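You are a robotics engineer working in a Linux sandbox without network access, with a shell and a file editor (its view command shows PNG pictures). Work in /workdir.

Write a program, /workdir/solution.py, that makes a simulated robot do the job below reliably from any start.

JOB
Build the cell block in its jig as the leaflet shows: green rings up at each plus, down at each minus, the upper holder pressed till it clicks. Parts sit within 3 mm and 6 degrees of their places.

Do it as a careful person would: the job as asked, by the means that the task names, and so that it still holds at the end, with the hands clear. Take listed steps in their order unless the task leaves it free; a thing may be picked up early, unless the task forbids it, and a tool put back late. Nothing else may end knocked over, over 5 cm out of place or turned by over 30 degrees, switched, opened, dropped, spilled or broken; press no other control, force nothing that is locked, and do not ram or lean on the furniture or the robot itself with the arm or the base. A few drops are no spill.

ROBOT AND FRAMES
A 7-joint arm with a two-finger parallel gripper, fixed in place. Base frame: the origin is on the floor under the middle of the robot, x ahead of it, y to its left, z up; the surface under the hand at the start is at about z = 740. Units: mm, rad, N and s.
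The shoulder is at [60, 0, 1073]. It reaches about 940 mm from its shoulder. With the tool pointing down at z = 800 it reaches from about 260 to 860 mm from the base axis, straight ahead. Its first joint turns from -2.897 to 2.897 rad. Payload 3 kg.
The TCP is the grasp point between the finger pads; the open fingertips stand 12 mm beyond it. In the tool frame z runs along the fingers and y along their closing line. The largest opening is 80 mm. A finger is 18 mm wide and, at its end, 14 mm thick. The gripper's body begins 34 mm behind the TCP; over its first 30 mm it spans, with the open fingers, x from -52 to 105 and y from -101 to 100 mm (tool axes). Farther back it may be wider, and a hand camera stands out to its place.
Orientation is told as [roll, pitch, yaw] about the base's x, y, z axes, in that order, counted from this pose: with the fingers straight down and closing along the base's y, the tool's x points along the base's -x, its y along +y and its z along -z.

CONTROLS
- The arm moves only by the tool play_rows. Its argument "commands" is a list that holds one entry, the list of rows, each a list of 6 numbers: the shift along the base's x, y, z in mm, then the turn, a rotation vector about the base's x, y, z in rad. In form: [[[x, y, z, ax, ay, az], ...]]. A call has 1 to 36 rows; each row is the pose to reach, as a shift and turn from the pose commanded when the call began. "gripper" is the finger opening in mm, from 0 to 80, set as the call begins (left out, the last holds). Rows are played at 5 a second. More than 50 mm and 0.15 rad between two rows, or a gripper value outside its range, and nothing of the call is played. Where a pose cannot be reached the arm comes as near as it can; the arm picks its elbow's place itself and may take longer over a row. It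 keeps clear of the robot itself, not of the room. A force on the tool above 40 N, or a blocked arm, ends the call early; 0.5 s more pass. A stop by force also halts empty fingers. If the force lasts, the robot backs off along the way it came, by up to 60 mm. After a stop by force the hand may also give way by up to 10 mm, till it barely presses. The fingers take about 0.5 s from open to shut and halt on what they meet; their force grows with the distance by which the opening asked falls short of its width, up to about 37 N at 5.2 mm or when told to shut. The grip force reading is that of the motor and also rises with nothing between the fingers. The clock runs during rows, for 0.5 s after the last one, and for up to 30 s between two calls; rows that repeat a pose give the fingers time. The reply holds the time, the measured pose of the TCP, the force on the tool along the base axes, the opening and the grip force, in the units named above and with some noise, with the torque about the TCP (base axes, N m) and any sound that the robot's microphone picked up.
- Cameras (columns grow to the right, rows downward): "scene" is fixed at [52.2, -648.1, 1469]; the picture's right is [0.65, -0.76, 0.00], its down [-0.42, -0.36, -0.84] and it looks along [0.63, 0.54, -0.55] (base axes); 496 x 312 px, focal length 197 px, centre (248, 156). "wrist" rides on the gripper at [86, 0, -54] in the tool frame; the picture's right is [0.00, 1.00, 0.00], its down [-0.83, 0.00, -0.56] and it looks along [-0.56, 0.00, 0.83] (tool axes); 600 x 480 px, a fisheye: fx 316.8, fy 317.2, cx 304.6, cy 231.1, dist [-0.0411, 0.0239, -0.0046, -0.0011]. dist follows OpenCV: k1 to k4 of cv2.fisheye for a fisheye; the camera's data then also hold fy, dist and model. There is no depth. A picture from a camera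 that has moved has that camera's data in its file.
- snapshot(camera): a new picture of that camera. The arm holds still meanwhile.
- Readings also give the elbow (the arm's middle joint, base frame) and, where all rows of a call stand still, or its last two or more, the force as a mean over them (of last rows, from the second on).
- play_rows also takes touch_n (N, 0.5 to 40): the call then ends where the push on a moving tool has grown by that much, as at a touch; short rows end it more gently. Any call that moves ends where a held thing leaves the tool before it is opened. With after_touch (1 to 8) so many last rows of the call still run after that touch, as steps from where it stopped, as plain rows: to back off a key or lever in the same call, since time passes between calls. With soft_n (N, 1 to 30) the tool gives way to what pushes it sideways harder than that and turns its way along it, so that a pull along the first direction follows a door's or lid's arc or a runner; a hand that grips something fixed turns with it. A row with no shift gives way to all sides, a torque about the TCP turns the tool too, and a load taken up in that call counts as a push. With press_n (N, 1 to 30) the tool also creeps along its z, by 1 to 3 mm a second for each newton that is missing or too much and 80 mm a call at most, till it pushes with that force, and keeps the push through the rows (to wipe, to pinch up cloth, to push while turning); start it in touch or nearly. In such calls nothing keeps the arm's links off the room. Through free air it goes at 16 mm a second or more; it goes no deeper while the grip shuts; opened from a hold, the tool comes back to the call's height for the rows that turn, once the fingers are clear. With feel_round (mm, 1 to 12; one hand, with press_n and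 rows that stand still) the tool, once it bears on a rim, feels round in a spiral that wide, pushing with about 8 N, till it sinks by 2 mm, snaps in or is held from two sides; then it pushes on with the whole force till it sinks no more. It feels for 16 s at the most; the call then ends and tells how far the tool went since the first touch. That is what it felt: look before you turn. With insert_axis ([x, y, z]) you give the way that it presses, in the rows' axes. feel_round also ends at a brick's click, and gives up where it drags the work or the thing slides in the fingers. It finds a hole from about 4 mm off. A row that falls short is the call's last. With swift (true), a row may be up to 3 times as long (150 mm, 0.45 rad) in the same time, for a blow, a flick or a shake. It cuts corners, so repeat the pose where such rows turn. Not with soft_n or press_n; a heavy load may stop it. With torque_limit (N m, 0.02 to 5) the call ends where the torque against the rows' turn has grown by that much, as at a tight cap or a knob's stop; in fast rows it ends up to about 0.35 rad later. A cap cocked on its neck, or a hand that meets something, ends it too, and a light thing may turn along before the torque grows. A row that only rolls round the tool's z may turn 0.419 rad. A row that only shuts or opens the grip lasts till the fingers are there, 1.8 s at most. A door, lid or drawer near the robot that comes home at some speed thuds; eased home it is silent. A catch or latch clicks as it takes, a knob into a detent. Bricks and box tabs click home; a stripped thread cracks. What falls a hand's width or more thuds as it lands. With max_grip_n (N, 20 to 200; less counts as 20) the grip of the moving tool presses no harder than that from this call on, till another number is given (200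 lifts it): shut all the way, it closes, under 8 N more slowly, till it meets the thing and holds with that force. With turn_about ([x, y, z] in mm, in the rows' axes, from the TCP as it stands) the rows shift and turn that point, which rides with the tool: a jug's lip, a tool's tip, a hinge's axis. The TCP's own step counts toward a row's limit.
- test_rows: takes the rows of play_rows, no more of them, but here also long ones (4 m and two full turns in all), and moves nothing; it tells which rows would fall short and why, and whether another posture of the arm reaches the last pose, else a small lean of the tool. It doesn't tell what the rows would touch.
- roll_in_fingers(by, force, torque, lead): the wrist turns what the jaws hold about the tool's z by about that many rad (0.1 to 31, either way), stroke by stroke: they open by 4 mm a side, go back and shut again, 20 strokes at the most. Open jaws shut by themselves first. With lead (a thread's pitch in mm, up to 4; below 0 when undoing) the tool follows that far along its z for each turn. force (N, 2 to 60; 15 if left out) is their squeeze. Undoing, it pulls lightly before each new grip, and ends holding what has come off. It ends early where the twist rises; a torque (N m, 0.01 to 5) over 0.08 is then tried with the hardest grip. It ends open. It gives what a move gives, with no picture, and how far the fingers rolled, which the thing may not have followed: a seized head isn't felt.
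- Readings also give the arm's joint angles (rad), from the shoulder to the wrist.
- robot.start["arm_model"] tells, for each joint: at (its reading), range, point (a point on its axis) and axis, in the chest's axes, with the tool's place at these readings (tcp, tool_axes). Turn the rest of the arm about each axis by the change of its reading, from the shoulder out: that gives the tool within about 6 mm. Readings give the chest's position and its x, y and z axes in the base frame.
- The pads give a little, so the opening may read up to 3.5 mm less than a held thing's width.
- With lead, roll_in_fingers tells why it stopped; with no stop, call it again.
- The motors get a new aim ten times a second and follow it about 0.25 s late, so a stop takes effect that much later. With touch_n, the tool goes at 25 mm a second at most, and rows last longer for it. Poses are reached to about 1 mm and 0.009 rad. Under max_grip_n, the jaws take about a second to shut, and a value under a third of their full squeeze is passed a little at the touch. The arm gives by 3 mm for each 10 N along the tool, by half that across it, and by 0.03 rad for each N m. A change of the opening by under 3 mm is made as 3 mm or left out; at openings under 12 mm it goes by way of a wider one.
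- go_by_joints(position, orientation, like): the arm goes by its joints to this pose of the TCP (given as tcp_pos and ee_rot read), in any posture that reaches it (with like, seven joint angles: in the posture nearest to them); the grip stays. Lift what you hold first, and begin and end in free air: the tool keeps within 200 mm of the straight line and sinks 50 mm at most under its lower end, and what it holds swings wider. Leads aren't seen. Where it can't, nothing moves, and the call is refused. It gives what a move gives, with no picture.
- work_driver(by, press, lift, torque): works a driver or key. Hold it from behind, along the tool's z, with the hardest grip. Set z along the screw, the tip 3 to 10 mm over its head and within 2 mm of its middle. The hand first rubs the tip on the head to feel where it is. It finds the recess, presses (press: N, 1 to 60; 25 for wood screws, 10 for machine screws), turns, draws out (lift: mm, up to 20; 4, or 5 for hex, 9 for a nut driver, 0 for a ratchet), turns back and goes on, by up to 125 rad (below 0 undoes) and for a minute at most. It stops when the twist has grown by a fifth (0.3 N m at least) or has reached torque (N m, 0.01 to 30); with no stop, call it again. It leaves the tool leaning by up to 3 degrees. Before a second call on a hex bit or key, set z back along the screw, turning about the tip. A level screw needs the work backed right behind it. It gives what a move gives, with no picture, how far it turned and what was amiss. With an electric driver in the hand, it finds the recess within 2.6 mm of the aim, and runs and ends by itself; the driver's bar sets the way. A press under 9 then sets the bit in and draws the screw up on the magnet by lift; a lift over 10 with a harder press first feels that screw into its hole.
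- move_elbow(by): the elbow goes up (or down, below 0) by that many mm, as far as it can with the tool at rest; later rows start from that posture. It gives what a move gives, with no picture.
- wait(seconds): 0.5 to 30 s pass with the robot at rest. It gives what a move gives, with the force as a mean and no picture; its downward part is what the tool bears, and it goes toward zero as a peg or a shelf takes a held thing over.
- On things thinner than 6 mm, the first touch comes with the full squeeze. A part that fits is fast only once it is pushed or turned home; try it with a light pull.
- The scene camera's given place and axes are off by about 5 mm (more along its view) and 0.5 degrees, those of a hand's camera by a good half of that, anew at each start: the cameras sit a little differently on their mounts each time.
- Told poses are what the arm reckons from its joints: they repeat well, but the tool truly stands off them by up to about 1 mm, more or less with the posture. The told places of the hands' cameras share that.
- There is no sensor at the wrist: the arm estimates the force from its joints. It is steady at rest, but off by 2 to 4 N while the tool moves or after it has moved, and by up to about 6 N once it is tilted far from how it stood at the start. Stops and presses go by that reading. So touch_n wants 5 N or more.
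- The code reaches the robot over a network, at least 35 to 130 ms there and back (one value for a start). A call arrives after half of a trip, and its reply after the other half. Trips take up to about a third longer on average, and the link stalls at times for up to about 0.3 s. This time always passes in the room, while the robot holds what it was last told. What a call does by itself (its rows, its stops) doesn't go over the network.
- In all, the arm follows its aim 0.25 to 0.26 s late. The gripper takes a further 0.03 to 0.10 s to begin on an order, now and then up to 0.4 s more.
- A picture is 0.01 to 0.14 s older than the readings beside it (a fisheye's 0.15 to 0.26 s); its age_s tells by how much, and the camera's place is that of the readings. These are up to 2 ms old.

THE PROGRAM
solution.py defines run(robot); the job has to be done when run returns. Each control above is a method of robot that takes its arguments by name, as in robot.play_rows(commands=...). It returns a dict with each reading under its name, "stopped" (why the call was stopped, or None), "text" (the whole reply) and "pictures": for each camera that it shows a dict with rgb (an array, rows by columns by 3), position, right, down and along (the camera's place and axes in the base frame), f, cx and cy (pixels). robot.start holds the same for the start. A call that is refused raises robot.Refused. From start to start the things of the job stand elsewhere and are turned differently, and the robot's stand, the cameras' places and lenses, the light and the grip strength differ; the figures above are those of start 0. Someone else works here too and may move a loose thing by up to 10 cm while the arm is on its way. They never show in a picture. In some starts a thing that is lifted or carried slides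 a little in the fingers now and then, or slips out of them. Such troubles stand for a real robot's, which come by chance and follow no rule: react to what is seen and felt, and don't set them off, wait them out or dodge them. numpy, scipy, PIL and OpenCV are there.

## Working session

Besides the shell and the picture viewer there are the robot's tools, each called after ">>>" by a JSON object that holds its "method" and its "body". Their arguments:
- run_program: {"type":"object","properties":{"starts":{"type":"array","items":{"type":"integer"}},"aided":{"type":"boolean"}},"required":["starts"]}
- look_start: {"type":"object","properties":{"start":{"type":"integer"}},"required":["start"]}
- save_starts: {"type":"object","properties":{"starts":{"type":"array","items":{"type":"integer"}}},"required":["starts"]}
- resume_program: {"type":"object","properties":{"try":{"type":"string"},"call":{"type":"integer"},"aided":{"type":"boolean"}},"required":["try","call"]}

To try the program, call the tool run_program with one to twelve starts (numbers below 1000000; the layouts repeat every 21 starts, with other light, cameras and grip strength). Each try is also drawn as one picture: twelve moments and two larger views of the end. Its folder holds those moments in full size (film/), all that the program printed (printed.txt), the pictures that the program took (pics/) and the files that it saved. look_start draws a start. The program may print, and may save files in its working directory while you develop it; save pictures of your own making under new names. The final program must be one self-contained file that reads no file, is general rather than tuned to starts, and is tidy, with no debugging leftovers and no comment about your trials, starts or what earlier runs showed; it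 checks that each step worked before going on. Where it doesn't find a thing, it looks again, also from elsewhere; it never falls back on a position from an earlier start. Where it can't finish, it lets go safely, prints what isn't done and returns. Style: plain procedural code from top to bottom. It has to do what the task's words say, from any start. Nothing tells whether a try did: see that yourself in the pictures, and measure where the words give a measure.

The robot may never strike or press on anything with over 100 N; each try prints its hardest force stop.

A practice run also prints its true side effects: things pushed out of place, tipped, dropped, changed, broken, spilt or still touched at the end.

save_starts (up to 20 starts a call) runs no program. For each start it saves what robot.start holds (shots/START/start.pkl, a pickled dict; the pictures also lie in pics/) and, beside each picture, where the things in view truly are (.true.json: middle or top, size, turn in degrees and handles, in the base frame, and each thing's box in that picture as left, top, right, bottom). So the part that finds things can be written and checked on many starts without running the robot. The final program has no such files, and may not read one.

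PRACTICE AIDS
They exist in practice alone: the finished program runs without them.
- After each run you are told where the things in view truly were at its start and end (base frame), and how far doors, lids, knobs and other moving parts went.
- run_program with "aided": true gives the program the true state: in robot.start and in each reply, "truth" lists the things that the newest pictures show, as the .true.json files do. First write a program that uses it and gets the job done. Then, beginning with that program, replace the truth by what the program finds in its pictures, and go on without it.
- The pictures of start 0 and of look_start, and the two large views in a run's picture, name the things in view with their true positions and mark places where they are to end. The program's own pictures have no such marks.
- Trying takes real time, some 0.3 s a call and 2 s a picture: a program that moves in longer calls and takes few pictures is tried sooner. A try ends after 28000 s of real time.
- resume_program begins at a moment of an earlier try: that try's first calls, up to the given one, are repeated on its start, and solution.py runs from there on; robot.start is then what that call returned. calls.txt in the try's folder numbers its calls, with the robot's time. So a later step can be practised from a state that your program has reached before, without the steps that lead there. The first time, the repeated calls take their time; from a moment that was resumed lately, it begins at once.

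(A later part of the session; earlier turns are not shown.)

```bash
cd /workdir && cat src/f_find.py src/g_plan.py
```

```text
# ---------------------------------------------------------------- finding the things

def find_jig(view):
    views = [view]
    start = bearing(S['tool'][:3, 3])
    for azimuth in (0, -35, 35, None):
        for _, x, y, yaw in search(views, 'jig', polar(450, start / 2, 0), 550, 0.55):
            T, share = fit(thing('jig', flat(x, y, TABLE + 8.2, yaw)), views[-1:], [8, 8, 0, 0, 0, 4])
            if share > 0.35:
                return thing('jig', T)
        if azimuth is not None:
            views.append(look_from(tool_pose(polar(480, azimuth, 1040), azimuth)))
    raise Trouble('the jig was not found')


def camera_shift(views):
    """How far the camera is off its told place, as the black tips of the open fingers show it."""
    black = np.mean([classify(view['rgb']) == BLACK for view in views], 0) > 0.7
    _, blobs = cv2.connectedComponents(black.astype(np.uint8))
    across, offsets = np.zeros((3, 3)), np.zeros(3)
    for side in BOTH:
        tip = np.array([3.0, side * 43.32, 0.85])
        u, v = project(move(inv(S['mount']), tip)).astype(int)
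        sight = S['mount'][:3, :3] @ unit(S['rays'][blobs == np.median(blobs[v - 9:v + 10, u - 9:u + 10])].mean(0))
        across += np.eye(3) - np.outer(sight, sight)
        offsets += (np.eye(3) - np.outer(sight, sight)) @ (tip - S['mount'][:3, 3])
    return np.linalg.solve(across, offsets)


def calibrate(jig):
    """Look at the jig from several sides, and solve for its pose and the camera's true mount."""
    middle, ahead = jig['pose'][:3, 3], yaw_of(jig['pose']) + 90
    views = [look_from(facing(middle, ahead + yaw, distance, slant))
             for yaw, distance, slant in ((-80, 270, 22), (0, 330, 30), (0, 250, 0), (90, 270, 22), (170, 270, 15))]
    S['mount error'] = np.r_[camera_shift(views), 0, 0, 0]
    jig['pose'], share = fit(jig, views, [8, 8, 0.2, 0.15, 0.15, 3], reaches=(8, 5, 3, 2, 2),
                             mount_spread=[0.1, 0.05, 0.1, 0.7, 0.7, 0.7])
    if share < 0.5:
        raise Trouble('the jig could not be measured')
    return views


def read_marks(jig, views):
    """The sign of each column: 1 where the jig's strip has a red plus, else -1."""
    cross = np.array([(0, 0, 0), (3, 0, 0), (-3, 0, 0), (0, 3, 0), (0, -3, 0)])
    shares = [colour_share(views, move(jig['pose'], cross + (u, MARKS_AT, 0)), RED) for u in COLUMNS]
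    debug('marks', np.array(shares))
    return [1 if share > max(shares) / 2 else -1 for share in shares]


def survey(jig):
    """Pictures of the whole bench, from other places each time."""
    straighten_arm()
    S['surveys'] += 1
    inner, aside = ((470, 0), (410, 8), (440, -8))[S['surveys'] % 3]
    stops = [(inner, a) for a in (40, 11, -18, -47)] + [(720, a) for a in (-50, -29, -8, 13, 34)]
    views = []
    for distance, azimuth in stops:
        azimuth += bearing(jig['pose'][:3, 3]) + aside
        views.append(look_from(tool_pose(polar(distance, azimuth, 1020), azimuth)))
    return views


def known(kind, placed=None):
    return [item for item in S['things'] if item['kind'] == kind and placed in (None, 'placed' in item)]


def nearby(item, distance=170):
    """The other things that may hide this one."""
    return [other for other in S['things'] if other is not item and other['kind'] != 'leaflet'
            and np.linalg.norm(other['pose'][:2, 3] - item['pose'][:2, 3]) < distance]


def best_views(views, point, count=3):
    """The views that show a point, and what is around it, from nearest by."""
    around = point + 40 * np.array([(0, 0, 0), (1, 0, 0), (-1, 0, 0), (0, 1, 0), (0, -1, 0)])
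    costs = []
    for view in views:
        hidden = labels_at(view, project(move(inv(camera_of(view)), around))) == HIDDEN
        costs.append(np.inf if hidden[0] else np.linalg.norm(camera_of(view)[:3, 3] - point) + 100 * hidden.sum())
    return [views[k] for k in np.argsort(costs)[:count] if costs[k] < np.inf]


def blot_out(view, items):
    """The view with these things blotted out."""
    label = view['label'].copy()
    for item in items:
        points = move(inv(camera_of(view)) @ item['pose'], 1.1 * cloud(item['kind']))
        if points[:, 2].min() > 20:
            cv2.fillConvexPoly(label, cv2.convexHull(np.rint(project(points)).astype(np.int32)), HIDDEN)
    return dict(view, label=label)


def end_up(item):
    """1 for a thing the right way up, -1 for one upside down, 0 for one on its side or for a leaning cell."""
    up = item['pose'][2, 2]
    return int(np.sign(up)) if abs(up) > (0.97 if item['kind'] == 'cell' else 0.7) else 0


def refit(item, views, shift=4.0, rise=0.6, reaches=(8, 5, 3, 2), joined=(), may_turn=True, may_tilt=False):
    """Fit a thing that rests on something: it is free to shift and turn, but as a rule hardly to rise, nor to tilt."""
    spin = 0 if not may_turn or (item['kind'] == 'cell' and end_up(item)) else shift
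    return fit(item, views, [shift, shift, rise, 6 * may_tilt, 6 * may_tilt, spin], nearby(item), reaches,
               pose(rotation=item['pose'][:3, :3].T), joined=joined)


def band_share(cell, views):
    """How well the white band shows at that end of a cell which is taken for plus."""
    sights = [unit(move(inv(cell), camera_of(view)[:3, 3]) * (1, 1, 0)) for view in views]
    return np.mean([colour_share([view], move(cell, 10.3 * sight + [(0, 0, z) for z in (27, 28.6, 30)]), GREY)
                    for view, sight in zip(views, sights)])


def refit_loose(item, views):
    """Fit a loose thing. If it fits poorly as it is, it may have come to lie on something else."""
    kind, lying = item['kind'], end_up(item) == 0
    askew = 0.04 < abs(item['pose'][2, 2]) < 0.997
    T, share = refit(item, views, rise=3.0 if askew else 0.6, may_tilt=askew)
    if share < 0.65 and (lying or kind not in ('cell', 'board', 'stand')):
        propped, better = max((refit(thing(kind, raised(item['pose'], height)), views, 5.0, 5.0, (12, 8, 5, 3, 2),
                                     may_tilt=True) for height in (0, 10, 22)), key=lambda result: result[1])
        if better > max(0.5, share + 0.15) and move(propped, cloud(kind))[:, 2].min() > TABLE - 3:
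            debug('propped', kind, desc(propped), share, better)
            T, share = propped, better
    return T, share


def sleeve_line(point, views):
    """The middle and the axis of a cell near this point: the line that keeps to its colour and ends where that ends."""
    random = np.random.default_rng(0)
    maps = [dict(view, label=cv2.GaussianBlur((view['label'] == PURPLE) + 0.3 * (view['label'] == HIDDEN), (0, 0), 3))
            for view in views]
    along, weight = np.r_[np.linspace(-30, 30, 9), -46, 46], np.r_[np.ones(9), -2, -2]
    lines = np.array([[point, (0, 0, 0)]])
    for shift, swing in ((22, 1), (8, 0.3), (4, 0.12), (2, 0.06)):
        lines = lines[random.integers(len(lines), size=6000)] + random.normal(size=(6000, 2, 3)) * [[shift], [swing]]
        lines[:, 1] = unit(lines[:, 1])
        points = lines[:, :1] + along[:, None] * lines[:, 1:]
        score = sum(np.sqrt(labels_at(view, project(move(inv(camera_of(view)), points)))) @ weight for view in maps)
        lines = lines[np.argsort(-score * (points[:, :9, 2].min(1) > TABLE + 3))[:40]]
    return lines[0]


def add_if_new(kind, T, confirmed):
    if confirmed and all(np.linalg.norm(T[:3, 3] - other['pose'][:3, 3]) > 15 for other in known(kind)):
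        S['things'].append(thing(kind, T))


def add_stray_cell(views, point):
    """Add the cell that lies, leans or stands near this point, if its outline confirms it."""
    masked = [blot_out(view, known('cell')) for view in views]
    middle, axis = sleeve_line(point, best_views(masked, point, 5))
    yaw, tilt = np.degrees([np.arctan2(axis[1], axis[0]), np.arccos(axis[2])])
    rests = [(middle[2], tilt), (TABLE + 10.3, 90) if abs(axis[2]) < 0.7 else (TABLE + 35, 180 * (axis[2] < 0))]
    showing = best_views(views, middle)
    fits = [refit_loose(thing('cell', pose((*middle[:2], z), turn('ZY', [yaw, tilt + flip])) @ pose((0, 0, 3))), showing)
            for z, tilt in rests for flip in (0, 180)]
    T, share = max(fits, key=lambda result: result[1] + 0.3 * band_share(result[0], showing))
    debug('stray', point, desc(T), [(round(s, 2), round(band_share(U, showing), 2)) for U, s in fits])
    add_if_new('cell', T, share > 0.4)


def guesses(pattern, x, y, yaw):
    """The poses that a match of a pattern stands for."""
    if pattern.endswith('end'):
        in_caddy = any((abs(move(inv(caddy['pose']), (x, y, TABLE))) < (66, 43, 9)).all() for caddy in known('caddy'))
        return [pose((x, y, TABLE + 35 + 6 * in_caddy), turn('x', 0 if pattern == 'plus end' else 180))]
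    if pattern == 'lying holder':
        return [flat(x, y, TABLE + 32, yaw + a) @ pose((0, v, 0), turn('x', 105)) for a in (0, 180) for v in (0, 12)]
    if pattern == 'lying board':
        return [flat(x, y, TABLE + 3, yaw + a) @ pose((0, 33, 0), turn('x', 90)) for a in (0, 180)]
    if pattern == 'stand':
        return [flat(x, y, TABLE + 7.5, yaw) @ pose((u, v, 0)) for u in (0, -20, 20) for v in (-17, 0, 17)]
    return [flat(x, y, TABLE, yaw)]


def places_of(pattern, views, least):
    """Where a pattern matches anywhere on the bench, best first."""
    found = search(views, pattern, polar(600, bearing(S['jig']['pose'][:3, 3]) - 8, 0), 640, least)
    return [(x, y, yaw) for _, x, y, yaw in found if radius((x, y)) < 1000]


def over_the_jig(point, half_sizes):
    return (abs(move(inv(S['jig']['pose']), point)[:2]) < half_sizes).all()


def missing(kind):
    return dict(PARTS, caddy=2)[kind] - len(known(kind))


def add_things(kind, pattern, views, least, least_share=0.4):
    """Add the missing things of a kind that match a pattern and whose outline confirms it."""
    # The block's place is left out, and for the grey plates all of the grey jig.
    left_out = (115, 58) if kind == 'plate' else (80, 32)
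    if not missing(kind):
        return
    for x, y, yaw in places_of(pattern, views, least)[:missing(kind) + 8]:
        if missing(kind) and not over_the_jig((x, y, 0), left_out):
            poses = guesses(pattern, x, y, yaw)
            showing = best_views(views, poses[0][:3, 3])
            T, share = max((refit_loose(thing(kind, T), showing) for T in poses), key=lambda result: result[1])
            add_if_new(kind, T, share > least_share)


def take_stock():
    """Survey the bench and list anew all that is not yet built in."""
    jig = S['jig']
    views = S['survey'] = survey(jig)
    S['things'] = [item for item in S['things'] if 'placed' in item]
    S['things'] += [thing('leaflet', flat(x, y, TABLE, yaw) @ pose(rotation=turn('x', -30))) for _, x, y, yaw
                    in search(views, 'leaflet', polar(850, bearing(jig['pose'][:3, 3]) - 5, 0), 200, 0.6)[:1]]
    add_things('caddy', 'caddy', views, 0.4)
    add_things('cell', 'plus end', views, 0.42)
    add_things('cell', 'minus end', views, 0.6)
    for kind in ('lower holder', 'upper holder', 'plate'):
        add_things(kind, kind, views, 0.4)
    add_things('lower holder', 'lying holder', views, 0.3)
    # In its stand the board shows little of itself; unless it lies somewhere, a faint match will do.
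    for pattern, least_share in (('stand', 0.45), ('lying board', 0.4), ('stand', 0.2)):
        add_things('board', pattern, views, 0.3, least_share)
    for board in filter(end_up, known('board', placed=False)):
        S['stand'] = thing('stand', raised(board['pose'], -7.5))
    S['things'] += [S['stand']] if 'stand' in S else []
    if missing('cell'):
        # Wherever the cells' colour is not accounted for, the hand takes a closer look.
        masked = [blot_out(view, known('cell')) for view in views]
        for x, y, _ in places_of('sleeve', masked, 0.3)[:missing('cell') + 1]:
            point = np.array([x, y, TABLE + 25])
            if missing('cell') and radius(point) < 900:
                add_stray_cell(look_round(point) + views, point)


def free_spot(without):
    """A place on the bare mat, in easy reach and far from the other things and from the bench's front edge."""
    jig = S['jig']['pose']
    middle = bearing(jig[:3, 3])
    around = np.array([(x, y, 0) for x in range(-100, 101, 25) for y in range(-100, 101, 25)])

    def merit(spot):
        room = np.linalg.norm(obstacles(spot, without)[:, :2] - spot[:2], axis=1).min(initial=170)
        bare = colour_share(best_views(S['survey'], spot, 1) or S['survey'], spot + around, MAT)
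        forward = max(0, -60 - move(inv(jig), spot)[1])
        return room + 200 * bare - forward / 2 - abs(radius(spot) - 560) / 5 - abs(bearing(spot) - middle) / 2

    return max((polar(r, middle + a, TABLE) for r in range(440, 681, 40) for a in range(-42, 43, 6)), key=merit)

# ---------------------------------------------------------------- choosing a grasp

def cloud(kind):
    """Points that fill a thing's shape."""
    clouds = S.setdefault('clouds', {})
    if kind not in clouds:
        points = []
        for part in SHAPES[kind]:
            low, high = np.r_[part['outline'].min(0), part['z'][0]], np.r_[part['outline'].max(0), part['z'][1]]
            axes = [np.linspace(a, b, int((b - a) / 9) + 2) for a, b in zip(low, high)]
            grid = np.stack(np.meshgrid(*axes), -1).reshape(-1, 3)
            edges = part['edges'][:, 0]
            points += [grid[(grid @ part['normals'].T <= part['offsets'] + 0.01).all(1)],
                       edges[(edges[:, 2] > high[2] - 0.01) | (np.arange(len(edges)) % 5 == 0)]]
        clouds[kind] = np.vstack(points)
    return clouds[kind]


def obstacles(middle, *without):
    points = np.vstack([move(item['pose'], cloud(item['kind'])) for item in S['things']
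                        if not any(item is other for other in without)])
    return points[np.linalg.norm(points[:, :2] - middle[:2], axis=1) < 330]


def clearance(T, opening, points):
    """The least distance of fingers, hand, camera and wrist from these points and from the bench."""
    y = opening / 2
    boxes = np.array([[(-9, y, -3), (9, y + 14, 12)], [(-10, y, -34), (10, y + 22, -3)],
                      [(-52, -101, -260), (52, 101, -34)], [(52, -35, -120), (105, 35, -34)]], float)
    wrist = 88 * unit(move(inv(T), SHOULDER) * (1, 1, 0)) - (0, 0, 207)
    up = np.array([T[2, 0], -abs(T[2, 1]), T[2, 2]])
    lowest = T[2, 3] + np.minimum(boxes[:, 0] * up, boxes[:, 1] * up).sum(1).min()
    p = move(inv(T), points[points[:, 2] > lowest - 12])
    gaps = [np.linalg.norm(p - wrist, axis=1).min(initial=82) - 70]
    p[:, 1] = abs(p[:, 1])
    gaps += [np.linalg.norm(np.maximum(np.maximum(low - p, p - high), 0), axis=1).min(initial=12) for low, high in boxes]
    return min(*gaps, 4 * (lowest - TABLE))


def grasp(item, point, yaw, tilt, width, room=12, cost=0.0, drop=0.0, roll=0.0, twist=0.0):
    """A way to hold a thing: the tool at a point, tilted about the fingers' closing line.

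    `drop` is how far over its seat the thing has to be let go. With `roll` or `twist` the fingers
    stand askew to the thing, and swing it round by that much as they close.
    """
    T = tool_pose(point, yaw) @ pose(rotation=turn('y', tilt))
    return {'grip': inv(T) @ item['pose'], 'width': width, 'drop': drop,
            'opening': min(80, width + room + (abs(roll) + abs(twist)) / 2),
            'skew': turn('ZXZ', [yaw + twist, roll, -yaw]),
            'cost': cost + abs(tilt) / 2 + abs(twist) + 2 * abs(roll)}


def tool_on(item, hold):
    """Where the tool has to be for this grasp."""
    T = item['pose'] @ inv(hold['grip'])
    return turned(T, hold['skew'], T[:3, 3])


def either_way(largest, steps=(0, 7, 14, 22, 30, 37, 43, 50)):
    return sorted({side * angle for angle in steps for side in BOTH if angle <= largest})


def cell_grasps(cell, roughly):
    middle, axis = cell['pose'][:3, 3], cell['pose'][:3, 2]
    if end_up(cell):
        top, yaws = middle + 35 * end_up(cell) * axis, range(0, 360, 15)
        return ([grasp(cell, top - (0, 0, depth), yaw, tilt, 21, cost=8 - depth, roll=roll)
                 for depth in (8, 0) for yaw in yaws for tilt in either_way(50 if roughly else 30)
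                 for roll in either_way(32 * roughly, (0, 12, 24, 32))]
                + [grasp(cell, top + (0, 0, 3.5), yaw, 0, 21, cost=25, drop=8.5) for yaw in yaws if not roughly])
    along = np.degrees(np.arctan2(axis[1], axis[0]))
    across = [grasp(cell, middle + x * axis + (0, 0, 6 + abs(tilt) / 30 + high), along + a, tilt, 21,
                    cost=abs(x) / 10 + 3 * high, twist=twist)
              for x in (0, 30, -30) for a in (0, 180) for tilt in either_way(43) for high in (0, 3.5)
              for twist in either_way(30, (0, 15, 30))]
    return across + [grasp(cell, middle + (0, 0, 6 + abs(tilt) / 30), along + a, tilt, 70, cost=15)
                     for a in (90, 270) for tilt in either_way(43)]


def grasps(item, roughly=False):
    """Ways to hold a thing for building it in or, `roughly`, just for bringing it nearer."""
    kind, standing = item['kind'], end_up(item)
    if kind == 'cell':
        return cell_grasps(item, roughly)
    # The grips are worked out on a level copy at the origin; they hold for the thing however it lies.
    copy = thing(kind, pose(rotation=turn('x', 0 if standing else 90)))
    if kind == 'lower holder' and not standing:
        return [grasp(copy, (x, -along, 7), yaw, tilt, 8.7, 16, abs(along - 40) / 4)
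                for x in (78, -78) for along in (28, 40, 50) for yaw in (90, 270) for tilt in either_way(43)]
    if kind == 'lower holder':
        return [grasp(copy, (x, 0, 74.5 + abs(tilt) / 12), yaw, tilt, 4.6, 18)
                for x in (80, -80) for yaw in (90, 270) for tilt in either_way(43 if roughly else 14)]
    if kind == 'upper holder':
        by_a_tab = [grasp(copy, (x, 0, 15 + abs(tilt) / 12 + abs(roll) / 4), yaw, tilt, 14, cost=30, roll=roll, twist=twist)
                    for x in (84, -84) for yaw in (0, 180) for tilt in either_way(37)
                    for roll in either_way(16, (0, 8, 16)) for twist in either_way(20, (0, 20)) if roughly]
        return by_a_tab + [grasp(copy, (x, 0, 14.5 + abs(tilt) / 15), yaw, tilt, 59.5, cost=abs(x) / 3)
                           for x in either_way(62 * roughly, (0, 24.5, 49, 62)) for yaw in (0, 180)
                           for tilt in either_way(37 if roughly else 22)]
    if kind == 'plate':
        return [grasp(copy, (0, 0, 15 + abs(tilt) / 12), yaw, tilt, 14 if yaw % 180 else 0.6, 16, yaw % 180 / 6,
                      twist=twist)
                for yaw in range(0, 360, 90 if roughly else 180) for tilt in either_way(43 if roughly else 30)
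                for twist in either_way(30 * (roughly and yaw % 180 == 0), (0, 15, 30))]
    if not standing:
        return [grasp(copy, (x, -33, high + min(3, abs(tilt) / 6)), yaw, tilt, 65.8, 14,
                      abs(x) / 4 + abs(tilt) + 2 * abs(twist) + 2 * high, twist=twist)
                for x in either_way(60, (0, 20, 40, 60)) for yaw in (0, 180) for tilt in either_way(37)
                for twist in either_way(12, (0, 12)) for high in (11, 13)]
    if not roughly:
        return [grasp(copy, (0, 0, 67), yaw, 0, 1.6, 18, drop=16) for yaw in (0, 180)]
    return [grasp(copy, (x, 0, 66 + abs(tilt) / 12), yaw, tilt, 1.6, 18, abs(x) / 6 + 2 * abs(twist), twist=twist)
            for x in either_way(70, (0, 25, 50, 70)) for yaw in (0, 180) for tilt in either_way(50)
            for twist in either_way(25, (0, 7, 14, 20, 25))]


def rating(T, opening, points):
    """What it costs to put the hand at T; infinite where it cannot go."""
    angles = angles_of(T)
    wrist, sideways = angles[0] - bearing(T[:3, 3]), angles[1:] @ unit(T[:2, 3] - SHOULDER[:2])
    reach = min(reach_left(T), reach_left(above(T)))
    if T[2, 2] > -0.6 or abs(wrist - 45) > min(150, 165 - abs(sideways)) or reach < 3:
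        return np.inf
    gap = clearance(T, opening, points)
    return np.inf if gap < 1.2 else 40 / gap + abs(wrist - 30) / 60 + 6 * max(0, 8 - reach)


def best_seat(hold, seats, points):
    """Of the poses that a held thing may end in, the one that suits the hand best: (cost, pose)."""
    return min(((rating(raised(seat, hold['drop'] + 1.5) @ inv(hold['grip']), hold['width'] + 6, points), seat)
                for seat in seats), key=lambda option: option[0])


def times_tried(T):
    """How often the hand has gone for a thing at this place, and from this side."""
    steps = [as_step(inv(T) @ earlier) for earlier in S['tried']]
    return sum(np.linalg.norm(step[:3]) < 15 and np.linalg.norm(step[3:]) < 10 for step in steps)


def choose_grasp(item, seats, options, ignoring=()):
    """The best grasp that serves both for picking a thing up and for setting it on one of the seats."""
    here, there = obstacles(item['pose'][:3, 3], item, *ignoring), obstacles(seats[0][:3, 3], item)
    everything = np.vstack([here, move(item['pose'], cloud(item['kind']))])
    best, choice = np.inf, None
    for hold in sorted(options, key=lambda hold: hold['cost']):
        if hold['cost'] + 6 > best:
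            break
        T = tool_on(item, hold)
        cost = hold['cost'] + rating(T, hold['opening'], here)
        way_in = [T] + [raised(backed(T, 45), z) for z in (0, 15, 30, 45, 60)]
        if (cost + 3 < best and reach_left(above(way_in[1])) > 2
                and all(reach_left(U) > 2 and clearance(U, hold['opening'], everything) > 1.2 for U in way_in)):
            cost += best_seat(hold, seats, there)[0] + 8 * times_tried(T)
            if cost < best:
                best, choice = cost, hold
    return choice


def choose_drag(item, distance=90):
    """Where the shut fingers, set on a thing, begin and end a drag into the open that sweeps up nothing else."""
    body = move(item['pose'], cloud(item['kind']))
    middle, footprint = body.mean(0), cKDTree(body[:, :2])
    others = obstacles(middle, item)
    middle[2] = body[footprint.query_ball_point(middle[:2], 10), 2].max()
    options = []
    for way in (turn('z', heading)[:, 0] for heading in range(0, 360, 10)):
        gaps = np.array([footprint.query((others - s * way)[:, :2])[0] for s in np.linspace(0, distance, 6)])
        swept = ((gaps[0] > 9) & (gaps.min(0) < 6) | (gaps[-1] < 6)).sum()
        cost = swept - gaps[-1].min(initial=40) + abs(radius(middle + distance * way) - 600) / 5
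        options += [(cost + abs(tilt) / 3, way, tool_pose(middle + (0, 0, abs(tilt) / 6), yaw) @ pose(rotation=turn('y', tilt)))
                    for yaw in range(0, 360, 30) for tilt in either_way(45, (0, 15, 30, 45)) if cost < 120]
    for _, way, T in sorted(options, key=lambda option: option[0]):
        path = [pose(s * way) @ backed(T, 12) for s in np.linspace(0, distance, 5)]
        if all(rating(U, 0, others) < 20 for U in path + [raised(path[0], 20)]):
            return path[0], distance * way
    return None, None
```

```bash
cd /workdir && cat src/h_hand.py
```

```text
# ---------------------------------------------------------------- picking and placing

# For each kind, heights over its seat: where it hovers for a last look, and where it may first touch.
HOVER = {'lower holder': 30, 'cell': 85, 'board': 90, 'upper holder': 35, 'plate': 30}
ENTRY = {'lower holder': 8, 'cell': 13.5, 'board': 70.5, 'upper holder': 10, 'plate': 3}


def locate(item, views):
    """Measure a thing where it is expected."""
    T, share = refit_loose(item, views)
    debug('locate', item['kind'], T[:3, 3] - item['pose'][:3, 3], round(share, 2))
    if share < 0.4:
        raise Trouble(f"the {item['kind']} is not where it was")
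    item['pose'] = T


def locate_from_above(item, views):
    """Edge-on the board looks like the mat, so from above it is followed by its stand."""
    seen = S['stand'] if item['kind'] == 'board' and end_up(item) else item
    offset = inv(seen['pose']) @ item['pose']
    locate(seen, views)
    item['pose'] = seen['pose'] @ offset


def ring_shows(cell, views):
    """Whether the upper end of a standing cell has the green ring."""
    circle = [(x, y, 35 * end_up(cell)) for x, y in disc(7.5)['outline']]
    return colour_share(views, move(cell['pose'], circle), RING) > 0.4


def pick(item, hold):
    """Take two last looks at a thing, come at it along the fingers and grip it."""
    T = tool_on(item, hold)
    S['tried'].append(T)
    yaw, *lean = angles_of(T)
    over, ready, points = within_reach(facing(T[:3, 3], yaw, 150, 8, lean)), backed(T, 45), obstacles(T[:3, 3])
    while over[2, 3] < CRUISE and any(clearance(U, hold['opening'], points) < 10
                                      for U in leg(over, raised(ready, over[2, 3] - ready[2, 3]), 15) + [over]):
        over = raised(over, 15)
    views = [look_from(over, gripper=float(hold['opening']))]
    locate_from_above(item, views)
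    ready = backed(tool_on(item, hold), 45)
    glide(raised(ready, max(0, over[2, 3] - ready[2, 3])), ready, pace=20)
    views.append(look())
    locate_from_above(item, views[1:])
    locate_from_above(item, views)
    if item['kind'] == 'cell' and end_up(item) == (-1 if ring_shows(item, views) else 1):
        raise Trouble('the cell stands the other way up')
    T = tool_on(item, hold)
    glide(backed(T, 25), touch_n=12)
    settle(backed(T, 25), 0.4)
    if item['kind'] == 'board' and not end_up(item):
        push_down(backed(T, -4), 6)
        S['aim'] = S['tool']
    else:
        glide(T, pace=5, touch_n=12)
    close_on(item, hold)


def close_on(item, hold):
    """Shut the fingers. They centre and square the thing, so only errors along their faces remain."""
    error = as_step(inv(tool_on(item, hold)) @ S['tool'])
    grip = inv(nudge(error * (1, 0, 1, 0, 1, 0))) @ hold['grip']
    width = fingers(0)
    debug('pick', item['kind'], error, 'width', width, S['reading']['gripper_force'])
    if not max(0.2, hold['width'] - 4) < width < hold['width'] + 2:
        raise Trouble(f"the fingers missed the {item['kind']}")
    S['held'] = item
    item.update(hold=hold, grip=grip, pose=S['tool'] @ grip)


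def lift():
    glide(raised(S['aim'], 25), pace=8)


def over_the_block(item, view):
    """The board's lit edge is as pale as the mat; over the jig, though, any green will do for it."""
    if item['kind'] != 'board':
        return view
    return dict(view, label=np.where(view['label'] == MAT, PCB, view['label']))


def board_overhang(board, view, height):
    """How much farther toward the camera than expected the held board's green runs, at this height on it."""
    grip, x = board['grip'], np.arange(40, 105, 0.25)
    lines = [[(np.sign(grip[0, 0]) * u, v, height) for u in x] for v in np.arange(-4.5, 4.6, 0.5)]
    pixels = project(move(inv(camera_of(view)) @ view['tool'] @ grip, lines)).astype(np.float32)
    r, g, b = cv2.split(cv2.remap(view['rgb'], pixels, None, cv2.INTER_LINEAR))
    green = ((g - np.maximum(r, b)) / (g + 20)).max(0) > 0.12
    return x[np.cumsum(green - 0.7).argmax()] - 76.9


def measure_board(board, view):
    """Edge-on, the held board shows just how it stands sideways and where it ends; tells whether it hangs true."""
    grip = board['grip']
    board['pose'] = view['tool'] @ grip
    T, share = fit(board, [over_the_block(board, view)], [0, 1, 0, 0.25, 0, 0.25], nearby(board), (5, 3, 2), inv(grip))
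    board['grip'] = inv(view['tool']) @ T
    overhang = board_overhang(board, view, 0)
    debug('board', as_step(board['grip'] @ inv(grip)), round(share, 2), 'overhang', overhang)
    board['grip'] = pose((np.clip(overhang, -8, 8), 0, 0)) @ board['grip']
    return abs(overhang) < 2.5


def measure_grip(item, view):
    """Find how the held thing sits in the fingers: as it was gripped, unless it has clearly slid or swung."""
    item['pose'] = view['tool'] @ item['grip']
    pivot, others, view = inv(item['grip']), nearby(item), over_the_block(item, view)
    trials = [(0, 0, [0.2, 1, 0, 0.6, 0.2, 0.6], 0.0), (0, 0, [0.4, 1, 2, 0.6, 5, 0.6], 0.06)]
    trials += [(slide, swing, [0.4, 1, 3, 0.6, 5, 0.6], 0.12)
               for slide, swing in [(4 * k, 0) for k in range(5)] + [(0, a) for a in (-16, -8, 8, 16)]]
    fits = []
    for slide, swing, spread, penalty in trials:
        start = raised(view['tool'] @ pose(rotation=turn('y', swing)) @ item['grip'], -slide)
        T, share = fit(thing(item['kind'], start), [view], spread, others, (10, 6, 3, 2) if penalty else (5, 3, 2), pivot)
        fits.append((share - penalty, T))
    share, T = max(fits, key=lambda result: result[0])
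    debug('grip', as_step(inv(view['tool']) @ T @ pivot), [round(float(f[0]), 2) for f in fits])
    if share < 0.3:
        raise Trouble(f"the {item['kind']} is not in the fingers as it should be")
    item['pose'], item['grip'] = T, inv(view['tool']) @ T


def measure_base(base, view):
    """Where the view shows the thing that is built on. Its place is noted; its height is known and stays."""
    cells = known('cell', placed=True) if base['kind'] == 'lower holder' else []
    # The upper holder hides all but one end of the block and the jig, which does not tell how they are turned.
    hidden = S['held'] is not None and S['held']['kind'] == 'upper holder'
    T, share = refit(base, [view], 1.0, 0.5, (6, 4, 3, 2), cells + [S['jig']] * hidden, may_turn=not hidden)
    debug('base', as_step(inv(base['pose']) @ T), round(share, 2))
    if share < 0.3:
        raise Trouble(f"the {base['kind']} is not where it was")
    if not hidden:
        change = levelled(T, base['pose'][2, 3]) @ inv(base['pose'])
        for member in [base] + cells:
            member['pose'] = change @ member['pose']
    return T


def push_down(goal, force, pace=2):
    """Go down toward a pose until the push reaches this force; returns the height that is left."""
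    follow(leg(S['aim'], goal, pace) + [goal] * 2, touch_n=force)
    return S['tool'][2, 3] - goal[2, 3]


def thread_board(board, goal):
    """Enter the board between the posts: one corner, that against its post, then the other. Tells whether both are in."""
    grip = board['grip']
    side, seat = np.sign(grip[0, 0]), raised(goal, -board['hold']['drop']) @ grip

    def held_at(shift, height, tilt):
        tipped = turned(np.eye(4), turn('y', side * tilt), np.array([side * 77, 0, 0]))
        return seat @ pose((side * shift, 0, height)) @ tipped @ inv(grip)

    glide(held_at(-2, 73.5, 3), held_at(-2, 65.5, 3), pace=1.5)
    for shift in (1.4, 2.4, 3.4):
        glide(held_at(shift, 65.5, 3), held_at(shift, 65.5, 1.5), held_at(shift, 65, 0), held_at(0, 64, 0), pace=1.5)
        debug('threaded', shift, as_step(inv(S['aim']) @ S['tool']), S['reading']['contact_force'])
        if S['tool'][2, 3] < S['aim'][2, 3] + 2:
            return True
    return False


def ease_on(goal):
    """Push the upper holder onto the cells, going along wherever its lead-ins steer it; tells whether it is on."""
    for _ in range(4):
        left = push_down(raised(goal, -2), 14) - 2
        debug('down', as_step(inv(goal) @ S['tool']), S['reading']['contact_force'])
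        if not 5.5 < left < 8.2:
            break
        goal = pose((S['tool'] - goal)[:3, 3] * (1.2, 1.2, 0)) @ goal
        glide(raised(goal, left + 1.5))
    return left < 7


def lower(item, goal, slack):
    """Lower a held thing into its seat; tells whether it is in, or for a shallow seat within `slack` of that."""
    kind = item['kind']
    if kind == 'upper holder':
        return ease_on(goal)
    if kind == 'board' and not thread_board(item, goal):
        return False
    left = push_down(raised(goal, -1), 9) - 1
    debug('down', as_step(inv(goal) @ S['tool']), S['reading']['contact_force'])
    if kind == 'board':
        overhang = board_overhang(item, look(), 54)
        debug('overhang', overhang)
        return left < 4 and abs(overhang) < 4
    # Feeling round would swing a cell that is held by its very end, and with a plate it would drag the block.
    if item['hold']['drop'] or kind == 'plate':
        return left < slack
    if left > 4:
        follow([S['aim']] * 4, press_n=9, feel_round=3, insert_axis=[0, 0, -1])
        S['aim'] = S['tool']
        debug('felt', as_step(inv(goal) @ S['tool']), [l for l in S['reading']['text'].split('\n') if 'touch' in l])
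    return S['tool'][2, 3] < goal[2, 3] + 4


def let_go():
    """Open the fingers a little and draw them off."""
    item, S['held'] = S['held'], None
    fingers(max(item.pop('hold')['width'] + 6, 12))
    lift()


def hover_over(item, base, seats):
    """Carry the held thing over the one of its seats (poses on the thing `base`) that suits the hand best."""
    _, seat = best_seat(item['hold'], [base['pose'] @ seat for seat in seats], obstacles(base['pose'][:3, 3], item))
    travel(raised(seat, HOVER[item['kind']]) @ inv(item['grip']))
    return inv(base['pose']) @ seat


def insert(item, base, seats):
    """Line the held thing up with its seat by sight, and lower it in; where it catches, try a little to the side."""
    kind, seat = item['kind'], hover_over(item, base, seats)
    for k, aside in enumerate(((0, 0), (0, 0), (0, -0.9), (0, 0.9), (-0.9, 0), (0.9, 0),
                               (-0.8, -0.8), (0.8, 0.8), (-0.8, 0.8), (0.8, -0.8))):
        view = look()
        if kind != 'board':
            measure_grip(item, view)
        elif not measure_board(item, view):
            regrip_board(item)
            seat = hover_over(item, base, seats)
            continue
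        under = measure_base(base, view)
        if kind in ('upper holder', 'plate'):
            # The play of the layers adds up, so the upper ones keep toward the middle of the jig.
            under = under @ pose((0, np.clip(move(inv(under), S['jig']['pose'][:3, 3])[1] / 2, -0.8, 0.8), 0))
        T = under @ pose((*aside, 0)) @ seat @ inv(item['grip'])
        glide(raised(T, HOVER[kind]), pace=12)
        if not follow(leg(S['aim'], raised(T, ENTRY[kind] + 3), 5), touch_n=12):
            settle(raised(T, ENTRY[kind] + 3))
            debug('settled', as_step(inv(raised(T, ENTRY[kind] + 3)) @ S['tool']), S['reading']['contact_force'])
            if lower(item, raised(T, item['hold']['drop']), min(1.2 + 0.25 * k, 2.3)):
                item['pose'] = base['pose'] @ seat
                return
        glide(raised(S['aim'], T[2, 3] + HOVER[kind] - S['aim'][2, 3]), pace=8)
    raise Trouble(f'the {kind} would not go in')


def land(item, seats, force=8):
    """Carry the held thing to one of these poses on the mat, and lower it till it bears."""
    cost, seat = best_seat(dict(item['hold'], drop=0), seats, obstacles(seats[0][:3, 3], item))
    if cost == np.inf:
        raise Trouble(f"there is no way to put the {item['kind']} down")
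    travel(raised(seat, 40) @ inv(item['grip']))
    if item['kind'] == 'cell':
        measure_grip(item, look())
    T = seat @ inv(item['grip'])
    glide(raised(T, 40), pace=12, touch_n=12)
    if not follow(leg(S['aim'], raised(T, 15), 5), touch_n=12):
        settle(raised(T, 15), 0.4)
    push_down(raised(T, -force / 4), force, 1.5)
    debug('landed', as_step(inv(T) @ S['tool']), S['reading']['contact_force'])
    if np.linalg.norm((S['tool'] - T)[:3, 3]) > 14:
        raise Trouble(f"the {item['kind']} could not be put down")
    item['pose'] = seat


def across_the_block():
    """The poses in which the board lies flat on the cells and juts out over an end of the block."""
    block = known('lower holder', placed=True)[0]['pose']
    return [block @ flat(0, 0, 0, yaw) @ flat(37, 0, 75.5, 90) @ pose(rotation=turn('x', 90)) for yaw in (0, 180)]


def take_by_its_faces(board):
    """Lay the board, pinched by its edges, across the block; then scoop it up from the side by its upper edge."""
    land(board, across_the_block())
    let_go()
    glide(raised(S['aim'], 50))
    locate(board, [look()])
    board['pose'] = board['pose'] @ pose(rotation=turn('x', -25))
    hold = min((grasp(thing('board', np.eye(4)), (0, 0, 58), yaw, 0, 1.6) for yaw in (0, 180)),
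               key=lambda hold: abs(angles_of(tool_on(board, hold))[0] - 45))
    T = tool_on(board, hold)
    travel(backed(T, 45), gripper=70.0)
    settle(S['aim'], 0.5)
    glide(T, pace=5, touch_n=12)
    for opening in (55, 40, 25, 12):
        fingers(opening)
    close_on(board, hold)
    lift()


def regrip_board(board):
    """Stand the held board on the mat, which squares it, and take it anew: from straight above, by its middle."""
    land(board, on_the_mat(board, 1), 12)
    hold = max(grasps(board), key=lambda hold: tool_on(board, hold)[:3, 1] @ S['aim'][:3, 1])
    fingers(12)
    S['held'] = None
    glide(tool_on(board, hold), pace=8)
    settle(tool_on(board, hold), 0.4)
    close_on(board, hold)
    lift()


def on_the_mat(item, sign):
    """The poses in which a thing can be left at a free spot; `sign` tells which end is up, or is 0 to lay it down."""
    tilts, roll = [90 - 90 * sign], 0 if sign else np.degrees(np.arctan2(*item['pose'][2, :2]))
    if item['kind'] == 'cell' and end_up(item) and not sign:
        # A standing cell cannot be laid flat, but from this slant it falls over.
        tilts = [90 - 50 * end_up(item)]
    if item['kind'] == 'lower holder' and not end_up(item):
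        # On its side the holder leans on its posts; it rights itself once it is most of the way up.
        tilts = [15, 30] if sign else [111]
    rests = [pose(rotation=turn('XZ', [tilt, roll])) for tilt in tilts]
    x, y, z = free_spot(item)
    return [flat(x, y, z - move(rest, cloud(item['kind']))[:, 2].min(), yaw) @ rest
            for rest in rests for yaw in range(0, 360, 15)]


def drag_into_the_open(item):
    """The last resort for a thing that cannot be gripped where it lies. The bench has to be surveyed anew after it."""
    T, shift = (None, None) if item['kind'] == 'cell' and end_up(item) else choose_drag(item)
    if T is None:
        raise Trouble(f"the {item['kind']} is out of reach")
    debug('drag', item['kind'], desc(T), shift)
    travel(raised(T, 45), gripper=0.0)
    push_down(raised(T, -6), 6, 5)
    debug('touch', desc(S['tool']), S['reading']['contact_force'])
    follow(leg(S['aim'], pose(shift) @ S['aim'], 5), press_n=6, insert_axis=[0, 0, -1])
    debug('dragged', desc(S['tool']), S['reading']['contact_force'])
    S['aim'] = S['tool']
    raise Trouble(f"the {item['kind']} could not be gripped and has been dragged into the open")


def parts_in_the_way(item, seats):
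    """The loose parts that have to go before the hand can get at a thing."""
    parts = [part for kind in PARTS if kind != 'board' for part in known(kind, placed=False) if part is not item]
    parts.sort(key=lambda part: np.linalg.norm(part['pose'][:3, 3] - item['pose'][:3, 3]))
    for count in range(6):
        hold = choose_grasp(item, seats, grasps(item, roughly=True), parts[:count])
        if hold is not None:
            return [part for part in parts[:count]
                    if clearance(tool_on(item, hold), hold['opening'], move(part['pose'], cloud(part['kind']))) < 2]
    return []


def move_aside(item, seats):
    hold = choose_grasp(item, seats, grasps(item, roughly=True))
    if hold is None:
        drag_into_the_open(item)
    debug('nearer', item['kind'], item['pose'][:3, 3], angles_of(tool_on(item, hold)), as_step(pose(rotation=hold['skew']))[3:], seats[0][:3, 3])
    pick(item, hold)
    lift()
    land(item, seats)
    let_go()


def make_room(item, sign):
    for part in parts_in_the_way(item, on_the_mat(item, sign)):
        move_aside(part, on_the_mat(part, end_up(part)))


def bring_nearer(item, sign):
    """Move a thing that is too far off, hemmed in, lying or upside down to where it can be gripped properly."""
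    if end_up(item) == -sign:
        make_room(item, 0)
        move_aside(item, on_the_mat(item, 0))
        raise Trouble('a cell stood the wrong way up and has been tipped over')
    if end_up(item) == 0 and choose_grasp(item, on_the_mat(item, sign), grasps(item, roughly=True)) is None:
        make_room(item, 0)
        # The hand can stand a thing up best when the end that has to go up points away from the robot.
        move_aside(item, [T for T in on_the_mat(item, 0) if sign * T[:2, 2] @ unit(T[:2, 3] - SHOULDER[:2]) > 0.3])
    make_room(item, sign)
    move_aside(item, on_the_mat(item, sign))
    if item['kind'] == 'lower holder':
        item['pose'] = levelled(item['pose'], TABLE)
```

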